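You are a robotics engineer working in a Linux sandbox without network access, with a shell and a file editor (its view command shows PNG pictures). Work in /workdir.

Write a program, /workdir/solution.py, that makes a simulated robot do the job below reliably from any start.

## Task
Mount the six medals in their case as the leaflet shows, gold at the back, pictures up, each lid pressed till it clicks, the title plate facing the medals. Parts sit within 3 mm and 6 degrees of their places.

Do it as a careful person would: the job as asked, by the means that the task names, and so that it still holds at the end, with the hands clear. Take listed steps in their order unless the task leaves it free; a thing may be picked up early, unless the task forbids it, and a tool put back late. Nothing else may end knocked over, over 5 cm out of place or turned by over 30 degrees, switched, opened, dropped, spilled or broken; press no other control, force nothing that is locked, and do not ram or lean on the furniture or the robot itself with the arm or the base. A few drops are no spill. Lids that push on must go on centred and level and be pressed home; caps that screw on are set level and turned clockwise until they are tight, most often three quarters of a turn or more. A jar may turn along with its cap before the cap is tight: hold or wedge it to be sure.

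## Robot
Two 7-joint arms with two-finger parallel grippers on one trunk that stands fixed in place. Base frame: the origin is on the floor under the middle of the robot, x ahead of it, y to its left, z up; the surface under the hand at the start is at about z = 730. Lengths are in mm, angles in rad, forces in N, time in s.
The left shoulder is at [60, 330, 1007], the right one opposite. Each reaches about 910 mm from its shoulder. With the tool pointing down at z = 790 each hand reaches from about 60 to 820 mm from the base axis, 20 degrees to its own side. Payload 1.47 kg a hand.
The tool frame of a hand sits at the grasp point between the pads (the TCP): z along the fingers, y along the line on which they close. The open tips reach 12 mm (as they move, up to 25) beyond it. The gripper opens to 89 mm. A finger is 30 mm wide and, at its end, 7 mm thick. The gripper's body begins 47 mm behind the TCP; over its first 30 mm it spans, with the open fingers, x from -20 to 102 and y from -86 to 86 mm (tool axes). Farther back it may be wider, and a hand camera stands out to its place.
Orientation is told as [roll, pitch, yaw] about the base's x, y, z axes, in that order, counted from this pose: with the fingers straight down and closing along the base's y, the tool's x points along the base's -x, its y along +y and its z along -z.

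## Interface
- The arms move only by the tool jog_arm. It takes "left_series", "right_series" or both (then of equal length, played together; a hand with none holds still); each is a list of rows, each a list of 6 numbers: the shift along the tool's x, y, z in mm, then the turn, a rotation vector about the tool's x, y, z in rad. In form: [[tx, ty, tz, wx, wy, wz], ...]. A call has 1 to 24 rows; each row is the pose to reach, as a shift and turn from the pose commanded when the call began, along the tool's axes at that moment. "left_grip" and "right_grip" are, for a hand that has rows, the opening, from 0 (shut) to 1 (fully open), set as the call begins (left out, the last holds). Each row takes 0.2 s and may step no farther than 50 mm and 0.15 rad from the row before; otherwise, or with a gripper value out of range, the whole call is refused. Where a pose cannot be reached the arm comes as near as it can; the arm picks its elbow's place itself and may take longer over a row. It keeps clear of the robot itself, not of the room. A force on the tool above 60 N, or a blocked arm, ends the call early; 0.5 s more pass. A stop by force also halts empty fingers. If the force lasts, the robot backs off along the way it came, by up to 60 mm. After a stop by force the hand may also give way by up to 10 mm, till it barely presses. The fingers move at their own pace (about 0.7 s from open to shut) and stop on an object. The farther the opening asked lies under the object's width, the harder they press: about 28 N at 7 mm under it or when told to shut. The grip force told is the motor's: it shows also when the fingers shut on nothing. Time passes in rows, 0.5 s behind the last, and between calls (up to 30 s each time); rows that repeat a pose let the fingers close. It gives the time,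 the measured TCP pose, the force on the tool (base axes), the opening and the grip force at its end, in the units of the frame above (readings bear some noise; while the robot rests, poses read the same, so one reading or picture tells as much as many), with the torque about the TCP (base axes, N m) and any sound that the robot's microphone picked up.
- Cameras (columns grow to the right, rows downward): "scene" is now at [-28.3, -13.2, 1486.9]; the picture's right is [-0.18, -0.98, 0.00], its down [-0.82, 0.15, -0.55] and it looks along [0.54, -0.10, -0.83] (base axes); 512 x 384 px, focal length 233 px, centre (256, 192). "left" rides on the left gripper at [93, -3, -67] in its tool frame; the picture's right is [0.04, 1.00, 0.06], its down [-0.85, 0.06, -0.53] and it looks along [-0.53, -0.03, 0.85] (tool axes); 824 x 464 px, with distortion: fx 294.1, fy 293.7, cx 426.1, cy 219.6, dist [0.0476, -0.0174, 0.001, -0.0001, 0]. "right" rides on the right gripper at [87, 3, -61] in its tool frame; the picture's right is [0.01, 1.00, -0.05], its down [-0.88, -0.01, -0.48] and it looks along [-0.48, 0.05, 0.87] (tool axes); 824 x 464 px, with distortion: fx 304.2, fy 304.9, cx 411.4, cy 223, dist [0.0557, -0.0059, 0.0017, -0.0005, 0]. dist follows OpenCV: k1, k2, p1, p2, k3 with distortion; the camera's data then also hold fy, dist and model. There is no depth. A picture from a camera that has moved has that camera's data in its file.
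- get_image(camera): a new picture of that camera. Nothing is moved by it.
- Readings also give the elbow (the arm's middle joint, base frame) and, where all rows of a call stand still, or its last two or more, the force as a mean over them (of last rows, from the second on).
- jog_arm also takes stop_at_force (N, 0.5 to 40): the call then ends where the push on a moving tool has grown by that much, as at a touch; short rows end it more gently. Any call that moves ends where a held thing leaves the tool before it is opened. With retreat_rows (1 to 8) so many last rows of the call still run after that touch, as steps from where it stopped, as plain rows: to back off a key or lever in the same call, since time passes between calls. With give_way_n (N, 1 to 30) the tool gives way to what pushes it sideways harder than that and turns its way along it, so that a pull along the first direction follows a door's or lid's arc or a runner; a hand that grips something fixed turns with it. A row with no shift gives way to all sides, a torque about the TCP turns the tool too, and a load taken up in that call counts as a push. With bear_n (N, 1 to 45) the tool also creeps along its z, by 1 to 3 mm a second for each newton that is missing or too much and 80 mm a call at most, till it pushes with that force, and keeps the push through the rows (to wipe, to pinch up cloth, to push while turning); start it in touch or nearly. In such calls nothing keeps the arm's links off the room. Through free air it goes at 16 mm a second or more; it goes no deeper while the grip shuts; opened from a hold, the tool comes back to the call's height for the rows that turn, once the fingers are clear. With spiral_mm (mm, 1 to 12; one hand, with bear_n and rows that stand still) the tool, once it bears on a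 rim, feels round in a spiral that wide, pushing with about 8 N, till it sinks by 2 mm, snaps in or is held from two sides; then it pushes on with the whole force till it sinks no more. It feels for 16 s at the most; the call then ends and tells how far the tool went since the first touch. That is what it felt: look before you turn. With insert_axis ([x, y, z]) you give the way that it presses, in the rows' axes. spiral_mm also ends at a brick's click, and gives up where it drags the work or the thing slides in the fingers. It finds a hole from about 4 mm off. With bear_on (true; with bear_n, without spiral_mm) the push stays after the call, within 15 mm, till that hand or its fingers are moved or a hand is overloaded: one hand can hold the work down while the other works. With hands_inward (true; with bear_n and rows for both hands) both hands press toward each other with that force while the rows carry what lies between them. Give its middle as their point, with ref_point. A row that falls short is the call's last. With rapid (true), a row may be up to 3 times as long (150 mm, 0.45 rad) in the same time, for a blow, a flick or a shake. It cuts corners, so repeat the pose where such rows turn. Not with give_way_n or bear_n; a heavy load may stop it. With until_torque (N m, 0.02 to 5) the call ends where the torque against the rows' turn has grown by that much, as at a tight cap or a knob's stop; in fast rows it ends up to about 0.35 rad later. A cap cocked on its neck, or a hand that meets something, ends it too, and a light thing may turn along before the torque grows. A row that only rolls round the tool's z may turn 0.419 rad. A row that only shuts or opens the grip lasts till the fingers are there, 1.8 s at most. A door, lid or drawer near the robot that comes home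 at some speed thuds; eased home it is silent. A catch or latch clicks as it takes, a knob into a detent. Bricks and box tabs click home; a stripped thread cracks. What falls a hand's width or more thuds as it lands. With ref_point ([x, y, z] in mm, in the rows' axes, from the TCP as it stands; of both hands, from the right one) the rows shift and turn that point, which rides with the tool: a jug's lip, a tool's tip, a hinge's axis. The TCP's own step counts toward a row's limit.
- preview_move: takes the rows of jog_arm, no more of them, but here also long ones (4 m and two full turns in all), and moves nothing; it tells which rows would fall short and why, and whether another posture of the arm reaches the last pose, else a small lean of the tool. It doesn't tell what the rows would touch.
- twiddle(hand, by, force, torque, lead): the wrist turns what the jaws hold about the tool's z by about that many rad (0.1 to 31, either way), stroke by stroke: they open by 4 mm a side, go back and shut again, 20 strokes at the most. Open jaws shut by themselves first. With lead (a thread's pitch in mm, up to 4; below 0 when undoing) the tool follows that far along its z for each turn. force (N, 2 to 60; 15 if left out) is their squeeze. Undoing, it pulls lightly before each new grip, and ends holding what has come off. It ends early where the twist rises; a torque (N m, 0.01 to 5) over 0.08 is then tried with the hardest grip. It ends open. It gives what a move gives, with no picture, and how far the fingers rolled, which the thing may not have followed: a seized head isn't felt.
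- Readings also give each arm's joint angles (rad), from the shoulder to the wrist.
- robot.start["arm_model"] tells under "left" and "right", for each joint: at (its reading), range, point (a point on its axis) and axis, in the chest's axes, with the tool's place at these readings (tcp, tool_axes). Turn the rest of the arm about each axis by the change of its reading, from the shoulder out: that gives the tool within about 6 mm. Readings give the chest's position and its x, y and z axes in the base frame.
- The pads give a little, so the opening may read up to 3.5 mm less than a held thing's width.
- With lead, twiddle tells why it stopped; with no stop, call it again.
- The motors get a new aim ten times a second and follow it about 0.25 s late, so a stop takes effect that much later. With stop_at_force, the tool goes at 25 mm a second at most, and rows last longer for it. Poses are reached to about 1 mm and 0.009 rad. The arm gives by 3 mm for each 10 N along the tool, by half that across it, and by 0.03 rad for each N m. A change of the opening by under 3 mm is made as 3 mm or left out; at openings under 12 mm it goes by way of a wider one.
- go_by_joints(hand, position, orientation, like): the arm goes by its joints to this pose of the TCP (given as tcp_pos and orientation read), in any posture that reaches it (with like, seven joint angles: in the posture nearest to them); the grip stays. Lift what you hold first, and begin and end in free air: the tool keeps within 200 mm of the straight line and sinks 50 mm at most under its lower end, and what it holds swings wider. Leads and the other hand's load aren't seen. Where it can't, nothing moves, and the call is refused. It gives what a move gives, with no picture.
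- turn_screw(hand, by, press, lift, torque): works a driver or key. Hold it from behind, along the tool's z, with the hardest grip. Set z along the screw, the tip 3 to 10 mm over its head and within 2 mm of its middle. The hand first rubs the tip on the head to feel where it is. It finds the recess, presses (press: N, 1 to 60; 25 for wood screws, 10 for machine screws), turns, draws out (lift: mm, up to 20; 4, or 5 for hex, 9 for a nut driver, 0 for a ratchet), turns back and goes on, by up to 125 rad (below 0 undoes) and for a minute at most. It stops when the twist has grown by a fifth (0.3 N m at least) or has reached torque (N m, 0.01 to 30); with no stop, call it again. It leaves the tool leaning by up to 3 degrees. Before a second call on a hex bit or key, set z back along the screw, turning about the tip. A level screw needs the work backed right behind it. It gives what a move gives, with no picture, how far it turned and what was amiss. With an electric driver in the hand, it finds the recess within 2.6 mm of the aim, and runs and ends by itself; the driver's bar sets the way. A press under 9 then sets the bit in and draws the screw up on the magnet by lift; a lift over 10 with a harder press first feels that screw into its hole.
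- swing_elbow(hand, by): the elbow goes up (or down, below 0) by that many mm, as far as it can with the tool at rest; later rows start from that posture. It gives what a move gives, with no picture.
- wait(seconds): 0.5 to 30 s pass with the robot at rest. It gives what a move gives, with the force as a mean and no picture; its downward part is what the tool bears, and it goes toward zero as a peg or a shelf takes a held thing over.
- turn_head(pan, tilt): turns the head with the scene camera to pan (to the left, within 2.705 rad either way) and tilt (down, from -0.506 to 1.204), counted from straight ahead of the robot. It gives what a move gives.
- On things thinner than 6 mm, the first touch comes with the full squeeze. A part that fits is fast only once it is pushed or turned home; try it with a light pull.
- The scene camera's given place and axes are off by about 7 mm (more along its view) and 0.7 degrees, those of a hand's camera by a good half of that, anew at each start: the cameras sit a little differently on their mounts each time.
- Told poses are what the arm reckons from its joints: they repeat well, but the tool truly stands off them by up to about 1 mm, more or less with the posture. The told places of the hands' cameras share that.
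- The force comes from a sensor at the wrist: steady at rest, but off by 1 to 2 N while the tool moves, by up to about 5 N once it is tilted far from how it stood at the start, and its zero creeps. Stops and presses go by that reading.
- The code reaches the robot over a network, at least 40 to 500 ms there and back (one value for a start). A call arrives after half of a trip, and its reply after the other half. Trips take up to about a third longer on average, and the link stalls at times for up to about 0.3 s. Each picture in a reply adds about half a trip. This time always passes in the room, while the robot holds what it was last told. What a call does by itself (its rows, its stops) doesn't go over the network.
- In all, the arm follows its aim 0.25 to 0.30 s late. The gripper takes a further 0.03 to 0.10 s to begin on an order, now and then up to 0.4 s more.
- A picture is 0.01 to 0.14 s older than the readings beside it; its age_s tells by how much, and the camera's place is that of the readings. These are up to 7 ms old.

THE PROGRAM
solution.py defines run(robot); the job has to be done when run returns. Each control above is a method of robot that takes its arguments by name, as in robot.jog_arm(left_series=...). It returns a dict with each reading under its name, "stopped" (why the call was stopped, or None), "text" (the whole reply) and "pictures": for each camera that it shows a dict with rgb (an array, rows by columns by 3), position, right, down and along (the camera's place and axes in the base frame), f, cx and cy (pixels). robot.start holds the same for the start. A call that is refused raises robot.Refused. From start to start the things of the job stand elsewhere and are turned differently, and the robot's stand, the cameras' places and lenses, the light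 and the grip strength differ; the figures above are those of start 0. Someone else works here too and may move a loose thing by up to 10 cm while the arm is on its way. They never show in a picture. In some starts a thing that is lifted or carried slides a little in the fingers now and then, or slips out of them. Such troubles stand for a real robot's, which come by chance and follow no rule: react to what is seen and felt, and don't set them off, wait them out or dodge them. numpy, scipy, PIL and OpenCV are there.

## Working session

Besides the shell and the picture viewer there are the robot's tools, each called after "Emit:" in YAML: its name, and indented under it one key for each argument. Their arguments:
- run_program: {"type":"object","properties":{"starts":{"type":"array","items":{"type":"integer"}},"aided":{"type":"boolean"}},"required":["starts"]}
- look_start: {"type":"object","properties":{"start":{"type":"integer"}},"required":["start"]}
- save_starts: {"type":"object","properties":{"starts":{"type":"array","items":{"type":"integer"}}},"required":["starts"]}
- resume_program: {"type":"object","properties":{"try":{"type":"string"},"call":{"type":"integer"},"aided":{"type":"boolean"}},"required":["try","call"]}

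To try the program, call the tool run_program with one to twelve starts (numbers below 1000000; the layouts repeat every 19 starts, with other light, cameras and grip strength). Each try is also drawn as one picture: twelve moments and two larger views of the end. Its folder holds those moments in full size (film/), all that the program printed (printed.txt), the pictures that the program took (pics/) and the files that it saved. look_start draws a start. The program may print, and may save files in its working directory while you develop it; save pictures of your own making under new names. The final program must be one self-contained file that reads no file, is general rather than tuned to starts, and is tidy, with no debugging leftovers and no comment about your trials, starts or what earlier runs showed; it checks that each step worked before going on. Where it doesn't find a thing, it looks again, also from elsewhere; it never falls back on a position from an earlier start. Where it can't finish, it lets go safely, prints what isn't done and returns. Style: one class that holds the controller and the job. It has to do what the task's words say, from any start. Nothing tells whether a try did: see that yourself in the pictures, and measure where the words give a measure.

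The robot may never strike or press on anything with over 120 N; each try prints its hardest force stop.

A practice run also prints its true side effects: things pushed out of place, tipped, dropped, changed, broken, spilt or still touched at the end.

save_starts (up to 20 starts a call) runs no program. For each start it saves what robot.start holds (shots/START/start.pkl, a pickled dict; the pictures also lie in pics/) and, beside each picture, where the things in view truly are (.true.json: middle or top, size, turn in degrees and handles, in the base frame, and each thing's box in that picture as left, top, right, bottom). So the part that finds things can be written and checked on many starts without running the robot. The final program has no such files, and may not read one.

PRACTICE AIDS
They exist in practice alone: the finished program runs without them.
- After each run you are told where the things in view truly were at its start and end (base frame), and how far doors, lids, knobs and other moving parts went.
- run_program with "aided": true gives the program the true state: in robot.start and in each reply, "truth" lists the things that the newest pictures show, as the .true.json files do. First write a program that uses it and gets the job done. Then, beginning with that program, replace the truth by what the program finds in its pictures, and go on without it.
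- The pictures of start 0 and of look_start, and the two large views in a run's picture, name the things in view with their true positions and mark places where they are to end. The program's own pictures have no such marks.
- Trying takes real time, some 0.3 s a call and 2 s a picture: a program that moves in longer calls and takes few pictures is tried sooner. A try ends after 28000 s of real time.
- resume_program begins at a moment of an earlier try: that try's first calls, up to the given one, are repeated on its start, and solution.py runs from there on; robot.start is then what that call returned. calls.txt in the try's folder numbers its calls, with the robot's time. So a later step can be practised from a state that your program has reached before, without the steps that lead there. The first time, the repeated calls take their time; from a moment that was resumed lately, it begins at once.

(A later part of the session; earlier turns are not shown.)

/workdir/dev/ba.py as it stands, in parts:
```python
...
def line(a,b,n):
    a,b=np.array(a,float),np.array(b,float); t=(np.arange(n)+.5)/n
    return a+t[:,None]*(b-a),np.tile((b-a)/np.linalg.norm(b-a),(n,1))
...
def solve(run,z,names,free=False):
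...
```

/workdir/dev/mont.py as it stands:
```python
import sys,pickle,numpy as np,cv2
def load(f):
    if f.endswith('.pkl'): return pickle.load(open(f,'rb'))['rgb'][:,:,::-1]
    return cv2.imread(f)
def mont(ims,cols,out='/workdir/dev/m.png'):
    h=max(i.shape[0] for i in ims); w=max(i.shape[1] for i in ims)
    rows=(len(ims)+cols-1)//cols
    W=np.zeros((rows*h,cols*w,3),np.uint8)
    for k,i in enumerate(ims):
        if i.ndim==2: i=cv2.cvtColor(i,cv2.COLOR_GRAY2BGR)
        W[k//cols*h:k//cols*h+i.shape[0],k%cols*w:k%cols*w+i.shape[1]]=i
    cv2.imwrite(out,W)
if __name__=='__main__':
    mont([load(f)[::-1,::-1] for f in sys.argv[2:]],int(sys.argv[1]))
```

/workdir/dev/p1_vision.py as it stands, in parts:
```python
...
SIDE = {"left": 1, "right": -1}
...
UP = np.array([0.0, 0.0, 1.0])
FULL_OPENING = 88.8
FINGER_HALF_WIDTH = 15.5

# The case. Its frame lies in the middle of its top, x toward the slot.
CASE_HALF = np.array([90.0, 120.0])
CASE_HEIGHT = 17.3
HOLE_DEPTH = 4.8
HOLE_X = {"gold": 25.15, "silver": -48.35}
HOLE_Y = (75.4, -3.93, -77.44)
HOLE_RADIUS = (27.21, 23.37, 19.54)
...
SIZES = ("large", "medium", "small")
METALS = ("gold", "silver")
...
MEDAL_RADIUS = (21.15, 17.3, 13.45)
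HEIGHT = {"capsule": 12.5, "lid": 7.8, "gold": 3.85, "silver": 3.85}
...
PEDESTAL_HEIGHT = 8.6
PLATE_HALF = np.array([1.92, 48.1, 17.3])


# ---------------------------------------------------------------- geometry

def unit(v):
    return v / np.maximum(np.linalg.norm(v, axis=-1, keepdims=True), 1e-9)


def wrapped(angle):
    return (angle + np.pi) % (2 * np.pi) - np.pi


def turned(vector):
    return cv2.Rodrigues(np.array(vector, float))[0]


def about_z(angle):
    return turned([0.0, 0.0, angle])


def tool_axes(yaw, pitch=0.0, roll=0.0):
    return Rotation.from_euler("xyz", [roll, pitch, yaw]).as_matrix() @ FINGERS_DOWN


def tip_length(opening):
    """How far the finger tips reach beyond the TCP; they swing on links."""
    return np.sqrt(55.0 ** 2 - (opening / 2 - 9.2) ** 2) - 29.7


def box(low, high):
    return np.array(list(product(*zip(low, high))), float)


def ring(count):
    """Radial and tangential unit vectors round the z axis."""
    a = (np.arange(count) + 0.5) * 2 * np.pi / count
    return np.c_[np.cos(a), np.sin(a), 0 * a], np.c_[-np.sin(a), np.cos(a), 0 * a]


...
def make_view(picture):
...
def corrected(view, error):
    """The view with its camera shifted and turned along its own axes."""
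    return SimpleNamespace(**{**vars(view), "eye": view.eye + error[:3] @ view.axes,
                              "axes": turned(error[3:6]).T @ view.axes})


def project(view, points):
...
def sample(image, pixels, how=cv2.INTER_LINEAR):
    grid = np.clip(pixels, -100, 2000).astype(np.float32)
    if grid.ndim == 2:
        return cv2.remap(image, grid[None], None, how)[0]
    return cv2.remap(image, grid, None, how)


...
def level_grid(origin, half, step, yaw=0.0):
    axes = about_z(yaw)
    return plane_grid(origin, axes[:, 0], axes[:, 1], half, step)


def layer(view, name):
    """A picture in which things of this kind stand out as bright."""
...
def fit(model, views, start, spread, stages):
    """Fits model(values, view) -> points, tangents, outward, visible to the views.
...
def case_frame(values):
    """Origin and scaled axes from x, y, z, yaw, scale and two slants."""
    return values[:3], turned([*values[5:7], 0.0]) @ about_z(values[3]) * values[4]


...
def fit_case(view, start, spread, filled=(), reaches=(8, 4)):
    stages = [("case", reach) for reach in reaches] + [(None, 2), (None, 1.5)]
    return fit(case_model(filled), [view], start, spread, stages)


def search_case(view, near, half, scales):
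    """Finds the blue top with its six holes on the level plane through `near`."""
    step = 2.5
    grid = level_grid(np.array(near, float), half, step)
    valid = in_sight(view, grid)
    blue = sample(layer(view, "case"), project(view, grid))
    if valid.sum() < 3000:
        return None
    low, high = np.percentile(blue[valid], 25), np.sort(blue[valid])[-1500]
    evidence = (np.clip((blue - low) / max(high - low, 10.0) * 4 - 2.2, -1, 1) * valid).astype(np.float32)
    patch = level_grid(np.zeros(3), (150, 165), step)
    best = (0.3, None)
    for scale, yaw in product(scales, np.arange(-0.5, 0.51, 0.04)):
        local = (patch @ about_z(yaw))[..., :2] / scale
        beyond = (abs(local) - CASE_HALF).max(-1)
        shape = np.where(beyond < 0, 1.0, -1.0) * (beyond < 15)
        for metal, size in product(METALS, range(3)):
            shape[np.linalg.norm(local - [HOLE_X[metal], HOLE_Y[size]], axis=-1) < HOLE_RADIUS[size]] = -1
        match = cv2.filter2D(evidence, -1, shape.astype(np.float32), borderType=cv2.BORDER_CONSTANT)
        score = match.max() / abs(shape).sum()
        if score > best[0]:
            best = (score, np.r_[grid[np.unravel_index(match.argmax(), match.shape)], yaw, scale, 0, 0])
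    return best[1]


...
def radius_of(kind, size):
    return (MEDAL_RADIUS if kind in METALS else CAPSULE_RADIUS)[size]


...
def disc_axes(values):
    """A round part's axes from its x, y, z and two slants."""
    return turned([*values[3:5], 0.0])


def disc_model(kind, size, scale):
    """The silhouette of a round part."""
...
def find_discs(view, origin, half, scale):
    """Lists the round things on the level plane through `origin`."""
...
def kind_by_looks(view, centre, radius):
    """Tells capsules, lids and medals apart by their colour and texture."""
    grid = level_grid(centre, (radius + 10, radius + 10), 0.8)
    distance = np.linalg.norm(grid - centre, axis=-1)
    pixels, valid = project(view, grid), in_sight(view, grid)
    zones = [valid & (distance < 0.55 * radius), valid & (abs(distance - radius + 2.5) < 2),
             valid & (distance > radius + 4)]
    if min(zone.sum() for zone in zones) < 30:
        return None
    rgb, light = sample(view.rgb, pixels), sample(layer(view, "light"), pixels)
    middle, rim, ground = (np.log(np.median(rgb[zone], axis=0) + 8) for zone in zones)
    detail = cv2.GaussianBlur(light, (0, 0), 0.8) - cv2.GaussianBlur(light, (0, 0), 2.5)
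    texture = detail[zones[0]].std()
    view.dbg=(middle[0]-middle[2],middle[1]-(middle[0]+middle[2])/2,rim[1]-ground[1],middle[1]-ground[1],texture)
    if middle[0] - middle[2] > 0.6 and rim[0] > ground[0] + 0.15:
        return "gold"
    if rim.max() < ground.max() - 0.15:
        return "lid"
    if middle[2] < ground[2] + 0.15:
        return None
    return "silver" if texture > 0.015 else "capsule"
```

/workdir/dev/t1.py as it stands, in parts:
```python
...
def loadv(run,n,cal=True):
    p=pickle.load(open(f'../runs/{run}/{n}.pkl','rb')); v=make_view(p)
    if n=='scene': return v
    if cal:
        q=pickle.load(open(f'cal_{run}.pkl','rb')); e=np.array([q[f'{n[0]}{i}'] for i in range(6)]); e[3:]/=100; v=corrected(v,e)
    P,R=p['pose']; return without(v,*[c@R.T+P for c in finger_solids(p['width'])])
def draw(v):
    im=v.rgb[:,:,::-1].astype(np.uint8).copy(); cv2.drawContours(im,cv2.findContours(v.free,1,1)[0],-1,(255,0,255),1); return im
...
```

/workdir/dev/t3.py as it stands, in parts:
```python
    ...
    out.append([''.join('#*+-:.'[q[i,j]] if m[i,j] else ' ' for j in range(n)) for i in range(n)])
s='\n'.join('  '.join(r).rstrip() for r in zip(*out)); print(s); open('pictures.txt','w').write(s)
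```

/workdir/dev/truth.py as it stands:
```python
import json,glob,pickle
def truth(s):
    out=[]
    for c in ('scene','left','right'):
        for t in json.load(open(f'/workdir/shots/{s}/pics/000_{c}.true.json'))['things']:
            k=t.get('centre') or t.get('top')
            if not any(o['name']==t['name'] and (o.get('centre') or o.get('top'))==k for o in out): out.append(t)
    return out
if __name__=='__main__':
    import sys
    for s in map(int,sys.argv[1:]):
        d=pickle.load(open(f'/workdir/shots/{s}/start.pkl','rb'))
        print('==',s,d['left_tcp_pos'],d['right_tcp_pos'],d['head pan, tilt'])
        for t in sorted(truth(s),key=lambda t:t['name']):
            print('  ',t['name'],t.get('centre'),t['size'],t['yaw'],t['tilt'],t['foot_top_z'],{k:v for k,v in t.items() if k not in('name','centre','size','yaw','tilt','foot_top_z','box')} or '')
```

```bash
cd /workdir; grep -h -m1 "^stopped stopped" runs/004_start0/printed.txt; grep -h -m2 SHORT runs/005_start9/printed.txt | cut -c1-500; cd dev
cat > t6.py <<'E'
from t1 import *
def hand_eye(views, sightings, top):
    marks = box((-60, -80, 0), (60, 80, 0))[::2]
    def corners(values):
        origin, axes = case_frame(values)
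        return origin + marks @ axes.T
    def misfit(x):
        error, case = x[:6], x[6:]
        rows = [0.2 * error / [6, 6, 6, 0.02, 0.02, 0.02], [5 * (case[2] - top)]]
        for view, seen in zip(views, sightings):
            true = corrected(view, error)
            placed = true.eye + (corners(seen) - view.eye) @ view.axes.T @ true.axes * case[4] / seen[4]
            rows.append((placed - corners(case)).ravel())
        return np.concatenate(rows)
    solved = least_squares(misfit, np.r_[np.zeros(6), sightings[0]], x_scale="jac", loss="soft_l1", f_scale=0.3)
    return solved.x[:6], solved.x[6:], solved.fun[7:].reshape(len(views),-1).std(1)
np.set_printoptions(suppress=True,precision=3,linewidth=200)
for run,top in(('005_start1',778),('005_start9',783.9),('005_start16',773)):
    q=pickle.load(open(f'cal_{run}.pkl','rb'))
    for h in SIDE:
        V=[loadv(run,f'{h}_case{i}',False) for i in range(7)]+[loadv(run,f'{h}_touch',False)]
        t=time.time()
        c=search_case(V[0],[q['x']+20,q['y']-20,750],(220,250),[.9,.95,1.,1.05,1.1])
        k=c[4]; c[:3]=V[0].eye+(c[:3]-V[0].eye)/k; c[4]=1
        S=[]
        for v in V:
            if S:
                e,c,_=hand_eye(V[:len(S)],S,top-tip_length(70))
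            r=fit_case(v,c,[15,15,15,.05,0,.02,.02],reaches=(24,16,8,4)); S.append(r.values); print('   ',r.values,round(r.score,2))
        print(run,h,*hand_eye(V,S,top-tip_length(70)),time.time()-t); print('   ref',np.array([q[h[0]+str(i)] for i in range(6)]))
E
python3 t6.py
```

```text
stopped stopped in row 10 (left hand): the force on the tool changed by as much as was asked; the commanded pose now lies on the row's line, as far along as the tool got
SHORT [641.8  58.1 973.3] [628.63333333 -44.34       965.53      ] ['left hand out of reach, approached as far as the arm can: row 5 (row 5: joint 1 at its end (1 is at the shoulder); short by 26.0 mm and 0.017 rad)']
SHORT [641.7  58.2 972.1] [706.86778641 -32.14101704 866.16844451] ['left hand out of reach, approached as far as the arm can: row 1 (row 1: joint 1 at its end (1 is at the shoulder); short by 38.0 mm and 0.07 rad)']
    [557.744 -18.526 762.64   -0.033   1.     -0.011  -0.001] 0.9
    [559.03  -18.587 759.741  -0.03    1.013  -0.009  -0.004] 0.96
    [557.4   -18.078 761.236  -0.034   1.005  -0.011  -0.004] 0.97
    [559.336 -17.412 761.173  -0.031   1.004  -0.004  -0.009] 0.97
    [559.823 -15.811 760.836  -0.032   1.005   0.003  -0.007] 0.93
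    [558.634 -14.266 760.927  -0.031   1.005   0.004  -0.001] 0.96
    [559.423 -16.98  760.875  -0.032   1.005  -0.002  -0.009] 0.97
    [557.651 -17.387 761.127  -0.032   1.005  -0.01   -0.005] 0.92
005_start1 left [ 1.217 -0.317  1.556  0.005  0.004  0.011] [557.63  -16.357 759.119  -0.04    1.005  -0.002   0.001] [0.107 0.136 0.043 0.064 0.131 0.147 0.09  0.07 ] 1.1965584754943848
   ref [ 1.328 -0.344  1.661  0.322  0.387  1.158]
    [555.754 -15.709 757.972  -0.038   1.     -0.003   0.001] 0.88
    [555.301 -15.862 759.093  -0.037   0.995  -0.003  -0.001] 0.98
    [556.919 -15.283 757.413  -0.038   1.     -0.003   0.001] 0.98
    [557.191 -14.905 757.178  -0.038   1.004  -0.003   0.002] 0.98
    [558.12  -15.077 757.307  -0.038   1.004  -0.002   0.001] 0.96
    [558.697 -15.026 757.787  -0.038   1.003  -0.001   0.001] 0.96
    [557.377 -15.102 757.273  -0.038   1.004  -0.003   0.001] 0.98
    [556.813 -15.224 757.105  -0.038   1.003  -0.003  -0.   ] 0.94
005_start1 right [-1.029  1.51  -1.209 -0.001  0.003 -0.001] [557.545 -15.803 759.146  -0.035   1.005  -0.002  -0.001] [0.061 0.196 0.13  0.091 0.108 0.118 0.133 0.088] 1.1243956089019775
   ref [-0.796  2.211 -0.978  0.089  0.08   0.356]
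    [697.795 -35.826 762.312   0.11    1.     -0.007  -0.001] 0.94
    [696.291 -34.827 765.044   0.11    0.99   -0.007  -0.002] 0.94
    [697.633 -35.868 764.248   0.11    0.988  -0.003  -0.   ] 0.95
    [700.221 -35.657 761.721   0.11    1.006  -0.003  -0.001] 0.95
    [700.176 -35.836 761.742   0.11    1.007  -0.003  -0.001] 0.95
    [699.711 -35.353 761.96    0.11    1.005  -0.002  -0.001] 0.94
    [699.806 -35.28  762.11    0.11    1.005  -0.003  -0.001] 0.95
    [699.704 -35.287 761.929   0.11    1.005  -0.002  -0.001] 0.94
005_start9 left [-2.338  0.073 -5.676  0.007  0.003 -0.007] [694.963 -37.122 765.026   0.118   1.005  -0.005   0.006] [0.075 0.069 0.055 0.132 0.082 0.04  0.069 0.03 ] 1.270446538925171
   ref [-3.148 -1.196 -6.018  0.152  0.627 -0.272]
    [692.515 -41.243 758.903   0.116   1.      0.003   0.002] 0.84
    [689.497 -42.269 764.845   0.116   0.977   0.003   0.002] 0.82
    [697.509 -42.812 756.75    0.117   1.012   0.003   0.005] 0.95
    [690.568 -40.282 757.598   0.117   1.004   0.006   0.001] 0.97
    [689.812 -36.701 756.51    0.118   1.011   0.004   0.   ] 0.94
    [692.435 -32.244 756.837   0.117   1.011   0.002  -0.   ] 0.97
    [690.201 -38.969 756.434   0.117   1.011   0.006   0.001] 0.96
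    [694.983 -42.628 756.813   0.116   1.011   0.006   0.003] 0.86
005_start9 right [ 5.986  4.054 -7.296 -0.003 -0.007  0.007] [695.211 -37.377 765.031   0.107   1.01    0.002   0.001] [0.289 0.207 0.188 0.094 0.132 0.176 0.054 0.115] 1.1559572219848633
   ref [ 4.969  3.615 -6.838 -0.458 -0.215 -0.043]
    [ 669.441 -107.557  750.607   -0.04     1.       0.001    0.003] 0.87
    [ 667.233 -106.109  754.027   -0.04     0.986    0.       0.003] 0.87
    [ 665.398 -105.677  757.221   -0.04     0.979   -0.001    0.003] 0.89
    [ 663.562 -104.667  759.534   -0.04     0.966   -0.       0.003] 0.9
    [ 664.51  -104.793  758.294   -0.039    0.972   -0.       0.004] 0.89
    [ 665.279 -105.048  757.059   -0.039    0.977    0.       0.003] 0.89
    [ 664.182 -104.98   758.773   -0.04     0.97    -0.       0.004] 0.9
    [ 663.87  -104.638  759.286   -0.039    0.967   -0.001    0.003] 0.9
005_start16 left [ 2.903 -5.109  3.651 -0.004 -0.005 -0.008] [ 662.846 -103.572  754.127   -0.036    0.968   -0.008   -0.001] [0.094 0.105 0.272 0.036 0.122 0.132 0.113 0.075] 1.1815974712371826
   ref [ 3.55  -3.598  9.463 -0.243 -0.284  0.34 ]
    [674.543 -99.537 736.37   -0.042   1.      0.004  -0.002] 0.89
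    [ 665.428 -101.627  752.441   -0.045    0.937    0.004   -0.003] 0.97
    [668.624 -99.19  748.466  -0.038   0.96    0.004  -0.002] 0.97
    [ 667.574 -102.863  749.198   -0.043    0.954   -0.      -0.005] 0.99
    [ 665.929 -104.389  748.858   -0.042    0.955   -0.005   -0.005] 0.97
    [ 664.422 -103.635  748.21    -0.043    0.956   -0.006   -0.   ] 0.94
    [ 667.872 -105.287  748.818   -0.047    0.956   -0.002   -0.007] 0.98
    [ 667.425 -101.003  748.816   -0.042    0.956    0.005   -0.003] 0.93
005_start16 right [-0.232  0.562 -5.942  0.003 -0.004 -0.007] [ 664.729 -101.626  754.105   -0.038    0.955   -0.002    0.001] [0.2   0.516 1.09  0.072 0.08  0.114 1.043 0.066] 1.2513344287872314
   ref [-0.254 -0.076 -4.609  0.363 -0.438 -0.109]
```

```bash
cd /workdir/dev; cat > t7.py <<'E'
from t1 import *
np.set_printoptions(suppress=True,precision=3,linewidth=200)
for run in('005_start16',):
  for n in [f'right_case{i}' for i in range(7)]+['right_touch']+[f.split('/')[-1][:-4] for f in sorted(glob.glob(f'../runs/{run}/right*_a.pkl'))]:
    p=pickle.load(open(f'../runs/{run}/{n}.pkl','rb')); v=make_view(p); P,R=p['pose']
    print(n[:14],(v.eye-P)@R,Rotation.from_matrix(v.axes@R).as_rotvec(),p.get('age_s'))
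E
python3 t7.py; grep -A1 right_case ../runs/005_start16/printed.txt | cut -c1-200
```

```text
right_case0 [ 85.967   4.7   -66.657] [ 0.424  0.356 -1.578] 0.12
right_case1 [ 85.421   4.327 -66.705] [ 0.423  0.358 -1.581] 0.092
right_case2 [ 86.591   5.22  -66.78 ] [ 0.424  0.355 -1.577] 0.115
right_case3 [ 85.694   4.774 -66.881] [ 0.424  0.356 -1.577] 0.101
right_case4 [ 85.882   4.724 -66.658] [ 0.425  0.355 -1.577] 0.109
right_case5 [ 85.437   4.863 -66.838] [ 0.425  0.357 -1.577] 0.094
right_case6 [ 84.848   4.692 -66.731] [ 0.424  0.358 -1.58 ] 0.12
right_touch [ 85.819   4.657 -66.8  ] [ 0.424  0.354 -1.577] 0.11
right_large-ca [ 85.605   4.775 -66.649] [ 0.424  0.357 -1.578] 0.099
right_large-ca [ 85.829   4.725 -66.921] [ 0.423  0.356 -1.577] 0.118
right_large-si [ 85.724   4.752 -67.092] [ 0.424  0.356 -1.578] 0.098
right_medium-c [ 85.398   4.892 -66.899] [ 0.423  0.356 -1.579] 0.111
right_medium-c [ 86.057   5.124 -66.735] [ 0.424  0.356 -1.579] 0.093
right_medium-s [ 85.816   4.781 -66.902] [ 0.423  0.356 -1.578] 0.105
right_small-go [ 85.797   4.605 -66.744] [ 0.423  0.356 -1.578] 0.091
right_case0 cmd [ 602.4 -112.5  951.1] meas [ 603.2 -113.6  950.9] [0.0, 0.004, 0.0] [2.632, -0.86, -1.794, 1.504, -0.84, 1.449, -2.278] 57.8
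[286.1, -396.9, 1189.1]
--
right_case1 cmd [ 672.7 -124.1  863.2] meas [ 672.7 -124.1  863.2] [-0.003, 0.224, 0.177] [3.07, -1.307, -1.785, 0.716, -1.14, 1.834, -2.676] 59.4
[349.0, -299.0, 1073.2]
right_case2 cmd [ 639.5 -108.5  834.6] meas [ 640.3 -110.   834.6] [0.002, -0.307, -0.005] [2.527, -1.169, -1.744, 1.772, -1.491, 1.201, -1.97] 61.0
[313.1, -445.1, 1112.9]
right_case3 cmd [ 648.3 -122.6  854.4] meas [ 648.6 -122.7  854.5] [0.004, 0.0, -0.798] [2.683, -1.183, -1.759, 1.414, -1.157, 1.454, -1.452] 63.8
[329.0, -406.0, 1108.9]
right_case4 cmd [ 648.4 -113.9  854.4] meas [ 649.  -113.6  855.2] [0.003, -0.002, -1.574] [2.724, -1.131, -1.833, 1.396, -1.089, 1.414, -0.688] 65.7
[327.9, -393.0, 1120.1]
right_case5 cmd [ 642.5 -120.4  862.8] meas [ 642.8 -119.8  863.2] [0.002, 0.203, -2.304] [2.506, -1.073, -1.792, 1.669, -1.101, 1.127, 0.084] 67.6
[302.0, -445.0, 1137.0]
right_case6 cmd [ 647.7 -100.4  854.4] meas [647.8 -99.7 854.8] [0.002, -0.004, -0.998] [2.749, -1.183, -1.777, 1.37, -1.152, 1.459, -1.23] 70.3
stopped stopped in row 11 (right hand): the force on the tool changed by as much as was asked; the commanded pose now lies on the row's line, as far along as the tool got
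```

```bash
cd /workdir/dev; python3 - <<'E'
s=open('p1_vision.py').read()
s=s.replace("    view.dbg=(middle[0]-middle[2],middle[1]-(middle[0]+middle[2])/2,rim[1]-ground[1],middle[1]-ground[1],texture)\n","")
s=s.replace('''FINGER_HALF_WIDTH = 15.5
''','''FINGER_HALF_WIDTH = 15.5
SHOULDER = np.array([60.0, 330.0, 1007.0])
TOOL_LENGTH = 247.0
WRIST_OFFSET = 76.0
ARM_REACH = 638.0
WRIST_RANGE = (0.3, 5.6)
ELBOW_UP = [-1.93, 0.88, 2.18, 2.22, -0.68, 1.54, -2.34]
''')
pic=open('pictures.txt').read()
s=s.replace('''PLATE_HALF = np.array([1.92, 48.1, 17.3])
''','''PLATE_HALF = np.array([1.92, 48.1, 17.3])
MAT_THICKNESS = 12.0
HOLES = tuple(product(METALS, range(3)))

# How far a held part stands out below the finger tips.
PROTRUSION = {"capsule": 3.2, "lid": 2.0, "gold": 1.2, "silver": 1.2}

# The medals' pictures, upright: lighthouse, harbour and mountains.
TONES = "#*+-:."
PICTURES = """\\
'''+pic+'''
"""
''')
s=s.replace('''def box(low, high):''','''def axes_of(pose):
    """A pose is x, y, z, yaw, pitch and roll."""
    return tool_axes(*pose[3:])


def shifted(pose, shift):
    return np.r_[pose[:3] + shift, pose[3:]]


def lifted(pose, height):
    return shifted(pose, height * UP)


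def from_tool(pose, points):
    return pose[:3] + points @ axes_of(pose).T


def pose_for(point, offset, *angles):
    """The pose that brings `offset`, given in the tool's frame, to `point`."""
    return np.r_[point - tool_axes(*angles) @ offset, angles, 0.0, 0.0][:6]


def tip_height(pose, opening):
    """The height of the fingers' lowest corner."""
    return pose[2] - tip_length(opening) * np.cos(pose[4]) - FINGER_HALF_WIDTH * abs(np.sin(pose[4]))


def hold_point(opening, pitch, protrusion):
    """Where a level part's underside lies in a hand that leans by `pitch`."""
    along = np.clip(-100 * pitch, -9.0, 9.0)
    drop = protrusion + (FINGER_HALF_WIDTH - abs(along)) * abs(np.sin(pitch))
    return np.array([along, 0.0, tip_length(opening)]) - drop * UP @ tool_axes(0.0, pitch)


def bearing(hand, point):
    return np.arctan2(point[1] - hand.shoulder[1], point[0] - hand.shoulder[0])


def wrist_turn(hand, pose):
    """How far the last joint stands from the end of its travel."""
    return hand.side * (pose[3] - bearing(hand, pose))


def unwound(hand, pose):
    """The same pose with the yaw that the last joint can get to."""
    turns = np.floor((wrist_turn(hand, pose) + 0.4) / (2 * np.pi))
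    return pose - [0, 0, 0, hand.side * 2 * np.pi * turns, 0, 0]


def overreach(hand, pose):
    """By how much the wrist would lie too far from the shoulder."""
    along = axes_of(pose)[:, 2]
    to_shoulder = hand.shoulder - pose[:3] + TOOL_LENGTH * along
    axial = to_shoulder @ along
    return np.hypot(np.linalg.norm(to_shoulder - axial * along) - WRIST_OFFSET, axial) - ARM_REACH


def reaches(hand, pose):
    return (WRIST_RANGE[0] <= wrist_turn(hand, pose) <= WRIST_RANGE[1]
            and max(overreach(hand, pose), overreach(hand, lifted(pose, 40))) <= 0)


def drawn_in(hand, pose):
    """The pose, moved toward the shoulder till it is in reach."""
    inward = unit((hand.shoulder - pose[:3]) * [1, 1, 0])
    for _ in range(4):
        pose = shifted(pose, inward * max(overreach(hand, pose), 0))
    return pose


def box(low, high):''')
s=s.replace('''def search_case(''','''def hand_eye(views, sightings, top=None):
    """The camera's error and the case's pose and scale that make all sightings agree."""
    marks = box((-60, -80, 0), (60, 80, 0))[::2]

    def marks_of(case):
        origin, axes = case_frame(case)
        return origin + marks @ axes.T

    def misfit(values):
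        error, case = values[:6], values[6:]
        rows = [error / [30, 30, 30, 0.1, 0.1, 0.1], [2 * (case[4] - 1), 5 * (case[2] - (top or case[2]))]]
        for view, seen in zip(views, sightings):
            true = corrected(view, error)
            rays = (marks_of(seen) - view.eye) @ view.axes.T @ true.axes
            rows.append((true.eye + rays * case[4] / seen[4] - marks_of(case)).ravel())
        return np.concatenate(rows)

    best = least_squares(misfit, np.r_[np.zeros(6), sightings[-1]], x_scale="jac", loss="soft_l1", f_scale=0.3)
    return best.x[:6], best.x[6:], best.fun.std()


def hole_centre(case, hole):
    origin, axes = case_frame(case)
    return origin + axes @ [HOLE_X[hole[0]], HOLE_Y[hole[1]], 0.0]


def search_case(''')
s+='''

def match_picture(view, size, centre, radius):
    """How well a medal's face shows its picture, and by how much that is turned."""
    rows = [line.ljust(90)[30 * size:30 * size + 28] for line in PICTURES.splitlines()]
    tones = np.array([[TONES.find(sign) for sign in row] for row in rows])
    x, y = (13.5 - np.argwhere(tones >= 0).T) * 1.6 / 28
    shading = np.linalg.qr(np.array([x ** i * y ** j for i in range(4) for j in range(4 - i)]).T)[0]

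    def detail(values):
        return unit(values - values @ shading @ shading.T)

    picture, angles = detail(tones[tones >= 0]), np.radians(np.arange(-180, 180, 1.5))
    faces = np.array([np.c_[x, y, 0 * x] @ about_z(angle).T for angle in angles]) * radius + centre
    pixels = project(view, faces)
    scores = np.array([detail(sample(layer(view, "light"), pixels + shift)) @ picture
                       for shift in product(np.arange(-2, 2.1, 0.8), repeat=2)]).max(0)
    return scores.max(), angles[scores.argmax()]


def fit_disc(views, kind, size, scale, start, spread, reaches=(8, 4)):
    stages = [(kind, reach) for reach in (*reaches, 2)] + [(None, 1.5)]
    return fit(disc_model(kind, size, scale), views, start, spread, stages)


def identify(views, disc, scale):
    """Tells which part a round thing is and how it lies, from two close views."""
    options = []
    kinds = ("capsule", "silver") if disc.kind in ("capsule", "silver") else (disc.kind,)
    for kind, size in product(kinds, range(3)):
        radius = radius_of(kind, size) * scale
        if abs(radius + 1 - disc.radius) > 5:
            continue
        rough = fit_disc(views, kind, size, scale, [*disc.centre, 0, 0], [8, 8, 8, 0.02, 0.02], (16, 10, 6))
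        found = fit_disc(views, kind, size, scale, rough.values, [4, 4, 4, 0.3, 0.3], (6, 4, 3))
        likeness, turn = 0.0, 0.0
        if kind in METALS:
            likeness, turn = match_picture(views[0], size, found.values[:3] + UP * HEIGHT[kind] / 2, radius)
        log("   option", kind, size, found.values, found.score, likeness, turn)  #dbg
        options.append(SimpleNamespace(
            kind=kind, size=size, radius=radius, centre=found.values[:3], slant=found.values[3:], turn=turn,
            score=found.score + (likeness - 0.6 if kind in METALS else 0), likeness=likeness))
    return max(options, key=lambda option: option.score, default=None)
'''
open('p1_vision.py','w').write(s)
E
cat > t8.py <<'E'
from t1 import *
import p1_vision
np.set_printoptions(suppress=True,precision=2,linewidth=200)
p1_vision.log=lambda *a:0
for run,st in(('005_start1',1),('005_start9',9),('005_start16',16)):
    q=pickle.load(open(f'cal_{run}.pkl','rb')); s=q['b']/120
    for f in sorted(glob.glob(f'../runs/{run}/*_a.pkl')):
        n=f.split('/')[-1][:-6]; name=n.split('_')[1].replace('-',' ')
        if st!=1 and n[0]=='l': continue
        V=[loadv(run,n+'_a'),loadv(run,n+'_b')]; v=V[0]; c=v.eye+v.axes[2]*135; c[2]=q['z']-9
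        t0=time.time(); D=find_discs(v,c,(70,70),s)
        if not D: print(n,'none'); continue
        d=min(D,key=lambda d:np.linalg.norm(d.centre-c)); p=identify(V,d,s)
        t=min(truth(st),key=lambda t:np.linalg.norm(t['centre']-c))
        print(name,'|',d.kind,round(d.radius),'|',p and (SIZES[p.size],p.kind,p.centre-t['centre'],np.degrees(p.slant).round(),t['tilt'],round(float(p.score),2),round(float(p.likeness),2),round(np.degrees(wrapped(p.turn-np.radians(t['yaw']+90))))*(p.kind in METALS)),round(time.time()-t0,1))
E
python3 t8.py
```

```text
large capsule | capsule 29 | ('large', 'capsule', array([ 0.18, -0.53,  0.56]), array([-0.,  1.]), 0, 0.92, 0.0, 0) 0.1
large capsule | capsule 28 | ('large', 'capsule', array([ 0.31, -0.64,  0.47]), array([ -1., -18.]), 18, 0.95, 0.0, 0) 0.1
large silver medal | silver 24 | ('large', 'silver', array([-0.63,  0.15,  1.81]), array([-2.,  2.]), 0, 1.2, 0.92, 0) 0.3
medium capsule | capsule 25 | ('medium', 'capsule', array([ 0.62,  0.22, -0.36]), array([-0.,  0.]), 0, 0.9, 0.0, 0) 0.2
medium capsule | capsule 25 | ('medium', 'capsule', array([ 0.49, -0.17,  0.23]), array([-1.,  0.]), 0, 0.94, 0.0, 0) 0.2
medium silver medal | silver 20 | ('medium', 'silver', array([-0.2 , -0.41,  1.38]), array([-3.,  2.]), 0, 1.16, 0.91, 0) 0.3
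small silver medal | silver 15 | ('small', 'silver', array([-0.4 , -0.66,  1.36]), array([-4.,  3.]), 0, 1.2, 0.92, -2) 0.3
large capsule lid | lid 29 | ('large', 'lid', array([ 0.48, -0.46,  0.18]), array([-0., -0.]), 0, 0.97, 0.0, 0) 0.1
large capsule lid | lid 29 | ('large', 'lid', array([ 0.1 ,  0.31, -0.12]), array([-0., -0.]), 0, 0.96, 0.0, 0) 0.1
large gold medal | lid 25 | ('medium', 'lid', array([ 8.71, -0.08,  2.77]), array([13., -6.]), 0, 0.47, 0.0, 0) 0.1
medium capsule lid | lid 25 | ('medium', 'lid', array([-0.2 , -0.49,  0.21]), array([-0.,  0.]), 0, 0.95, 0.0, 0) 0.1
medium gold medal | lid 21 | ('small', 'lid', array([ 13.5 ,  -4.84, -12.98]), array([ 18., -10.]), 0, 0.4, 0.0, 0) 0.1
small capsule | silver 22 | ('small', 'capsule', array([ 0.24, -0.31,  0.63]), array([-0.,  3.]), 0, 0.91, 0.0, 0) 0.3
small gold medal | lid 17 | ('small', 'lid', array([ 7.83,  7.11, -3.6 ]), array([-9.,  2.]), 0, 0.39, 0.0, 0) 0.1
large capsule lid | lid 29 | ('large', 'lid', array([ 0.47,  0.19, -0.04]), array([-0., -1.]), 0, 0.85, 0.0, 0) 0.1
large capsule | capsule 28 | ('large', 'capsule', array([-0.07, -0.07,  0.84]), array([1., 1.]), 0, 0.93, 0.0, 0) 0.1
large silver medal | silver 24 | ('large', 'silver', array([ 0.33, -0.01,  0.98]), array([2., 2.]), 0, 1.17, 0.91, 0) 0.3
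medium capsule lid | lid 29 | ('large', 'lid', array([-0.04,  0.24, -0.  ]), array([-0., -0.]), 0, 0.94, 0.0, 0) 0.1
medium silver medal | silver 19 | ('medium', 'silver', array([-0.38, -0.14,  1.2 ]), array([3., 3.]), 0, 1.17, 0.92, 0) 0.4
small capsule | silver 21 | ('small', 'capsule', array([ 0.76, -0.33,  0.35]), array([1., 2.]), 0, 0.96, 0.0, 0) 0.3
right_small-silver-medal_11 none
large capsule lid | lid 28 | ('large', 'lid', array([ 0.15, -1.31, -2.42]), array([-0., -0.]), 0, 0.96, 0.0, 0) 0.1
large capsule | capsule 28 | ('large', 'capsule', array([ 0.21, -0.37, -0.76]), array([2., 1.]), 0, 0.71, 0.0, 0) 0.1
large silver medal | lid 24 | ('small', 'lid', array([ 0.82,  0.71, -5.84]), array([-10.,   0.]), 0, 0.57, 0.0, 0) 0.2
medium capsule lid | lid 25 | ('medium', 'lid', array([ 0.05,  0.12, -1.79]), array([0., 1.]), 0, 0.93, 0.0, 0) 0.1
medium capsule | silver 25 | ('medium', 'capsule', array([-0.39,  0.26, -0.79]), array([-0.,  4.]), 0, 0.79, 0.0, 0) 0.2
medium silver medal | silver 19 | ('medium', 'silver', array([-0.78, -0.4 ,  0.74]), array([4., 4.]), 0, 1.08, 0.91, 0) 0.3
small gold medal | lid 16 | ('small', 'lid', array([ 8.16,  5.7 , -7.15]), array([-7., -2.]), 0, 0.46, 0.0, 0) 0.1
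```

```bash
cd /workdir/dev; python3 - <<'E'
s=open('p1_vision.py').read()
i=s.index('def match_picture'); j=s.index('def fit_disc')
s=s[:i]+'''def fit_medal(views, size, scale, start, spread):
    """Fits a medal's x, y, z, two slants and turn to the picture on its face.

    The result's `score` is the correlation with that picture.
    """
    rows = [line.ljust(90)[30 * size:30 * size + 28] for line in PICTURES.splitlines()]
    tones = np.array([[TONES.find(sign) for sign in row] for row in rows])
    x, y = (13.5 - np.argwhere(tones >= 0).T) * 1.6 / 28
    shading = np.linalg.qr(np.array([x ** i * y ** j for i in range(4) for j in range(4 - i)]).T)[0]
    face = (np.c_[x, y, 0 * x] * MEDAL_RADIUS[size] + UP * HEIGHT["gold"] / 2) * scale

    def detail(values):
        return unit(values - values @ shading @ shading.T)

    def seen(view, points):
        return detail(sample(layer(view, "light"), project(view, points)))

    def misfit(at):
        points = face @ (disc_axes(at) @ about_z(at[5])).T + at[:3]
        return np.concatenate([seen(view, points) - picture for view in views]) * 20

    picture = detail(tones[tones >= 0])
    start, spread = np.r_[start[:5], 0.0], np.r_[spread, 1.0]
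    turns = np.radians(np.arange(-180, 180, 5))
    faces = np.array([face @ (disc_axes(start) @ about_z(turn)).T for turn in turns]) + start[:3]
    shifts = level_grid(np.zeros(3), (3, 3), 1).reshape(-1, 3) * MEDAL_RADIUS[size] * 0.07
    scores = np.array([seen(views[0], faces + shift) @ picture for shift in shifts])
    shift, turn = np.unravel_index(scores.argmax(), scores.shape)
    start[5] = turns[turn]
    values = start + np.r_[shifts[shift], 0, 0, 0]
    ray = np.r_[unit(views[0].eye - values[:3]), 0, 0, 0]
    values = min((values + ray * depth for depth in np.linspace(-2.5, 2.5, 31) * spread[2]),
                 key=lambda at: np.linalg.norm(misfit(at)))
    nudges = np.diag([0.15, 0.15, 0.15, 0.02, 0.02, 0.02])
    for _ in range(10):
        slopes = np.array([(misfit(values + n) - misfit(values - n)) / (2 * n.sum()) for n in nudges])
        values = values - np.linalg.solve(slopes @ slopes.T + np.diag(spread ** -2),
                                          slopes @ misfit(values) + (values - start) / spread ** 2)
    return SimpleNamespace(values=values, score=1 - (misfit(values) ** 2).sum() / (800 * len(views)))


def fit_part(views, kind, size, scale, start, spread, reaches=(8, 4)):
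    if kind in METALS:
        return fit_medal(views, size, scale, start, spread)
    stages = [(kind, reach) for reach in (*reaches, 2)] + [(None, 1.5)]
    return fit(disc_model(kind, size, scale), views, [*start[:5], 0], [*spread, 0], stages)


def metal_of(view, centre, radius):
    red, _, blue = np.median(sample(view.rgb, project(view, centre + 0.6 * radius * ring(40)[0])), axis=0)
    return "gold" if np.log((red + 8) / (blue + 8)) > 0.6 else "silver"


def identify(views, disc, scale):
    """Tells which part a round thing is and how it lies, from two close views."""
    options = []
    for kind, size in product(("capsule", "lid", metal_of(views[0], disc.centre, disc.radius)), range(3)):
        radius = radius_of(kind, size) * scale
        if abs(radius + 1 - disc.radius) > 5:
            continue
        start = [*disc.centre, 0, 0]
        if kind not in METALS:
            start = fit_part(views, kind, size, scale, start, [8, 8, 8, 0.02, 0.02], (16, 10, 6)).values
        found = fit_part(views, kind, size, scale, start, [8, 8, 8, 0.3, 0.3], (6, 4, 3))
        log("   option", kind, size, found.values, found.score)  #dbg
        options.append(SimpleNamespace(kind=kind, size=size, radius=radius, centre=found.values[:3],
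                                       slant=found.values[3:5], turn=found.values[5], score=found.score))
    return max(options, key=lambda part: part.score + 0.3 * (part.kind in METALS and part.score > 0.7), default=None)
'''
open('p1_vision.py','w').write(s)
E
sed -i 's/,round(float(p.likeness),2)//' t8.py; python3 t8.py | grep -v "| ('[a-z]*', '\(lid\|capsule\)'.*0.[89]"; cat > t9.py <<'E'
from t1 import *
ims=[]
for run,n in(('005_start1','right_large-gold-medal_1'),('005_start9','right_small-silver-medal_11'),('005_start1','left_medium-capsule_4'),('005_start1','right_large-capsule-lid_13')):
  for k in 'ab':
    v=loadv(run,n+'_'+k); c=v.centre.astype(int); ims.append(cv2.resize(draw(v)[c[1]-75:c[1]+75,c[0]-75:c[0]+75][::-1,::-1],None,fx=2.6,fy=2.6,interpolation=2))
mont(ims,4)
E
python3 t9.py
```

```text
large silver medal | silver 24 | ('large', 'silver', array([-0.43,  0.1 ,  0.86]), array([-0.,  0.]), 0, 0.88, 0) 0.4
medium silver medal | silver 20 | ('medium', 'silver', array([-0.  , -0.65,  0.58]), array([-0., -1.]), 0, 0.86, -1) 0.4
small silver medal | silver 15 | ('small', 'silver', array([-0.39, -0.74,  0.43]), array([-1.,  0.]), 0, 0.88, -1) 0.3
large gold medal | lid 25 | ('large', 'gold', array([ 0.32, -0.58,  0.51]), array([0., 1.]), 0, 0.91, -1) 0.4
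medium gold medal | lid 21 | ('medium', 'gold', array([-0.43, -0.88,  0.76]), array([0., 0.]), 0, 0.92, 0) 0.4
small gold medal | lid 17 | ('small', 'gold', array([ 0.23, -0.03,  0.98]), array([1., 0.]), 0, 0.93, 0) 0.4
large silver medal | silver 24 | ('large', 'silver', array([0.33, 0.03, 0.11]), array([0., 0.]), 0, 0.92, 0) 0.3
medium silver medal | silver 19 | ('medium', 'silver', array([-0.4 , -0.11,  0.23]), array([1., 0.]), 0, 0.94, 0) 0.5
right_small-silver-medal_11 none
large capsule | capsule 28 | ('large', 'capsule', array([ 0.19, -0.36, -0.75]), array([2., 1.]), 0, 0.72, 0) 0.2
large silver medal | lid 24 | ('large', 'silver', array([ 0.  ,  0.25, -1.07]), array([1., 1.]), 0, 0.93, 0) 0.4
medium capsule | silver 25 | ('medium', 'capsule', array([-0.39,  0.26, -0.79]), array([-0.,  4.]), 0, 0.79, 0) 0.3
medium silver medal | silver 19 | ('medium', 'silver', array([-0.72, -0.44, -0.35]), array([1., 1.]), 0, 0.92, 1) 0.4
small gold medal | lid 16 | ('small', 'gold', array([ 0.  , -0.54, -2.  ]), array([1., 1.]), 0, 0.92, 0) 0.5
```

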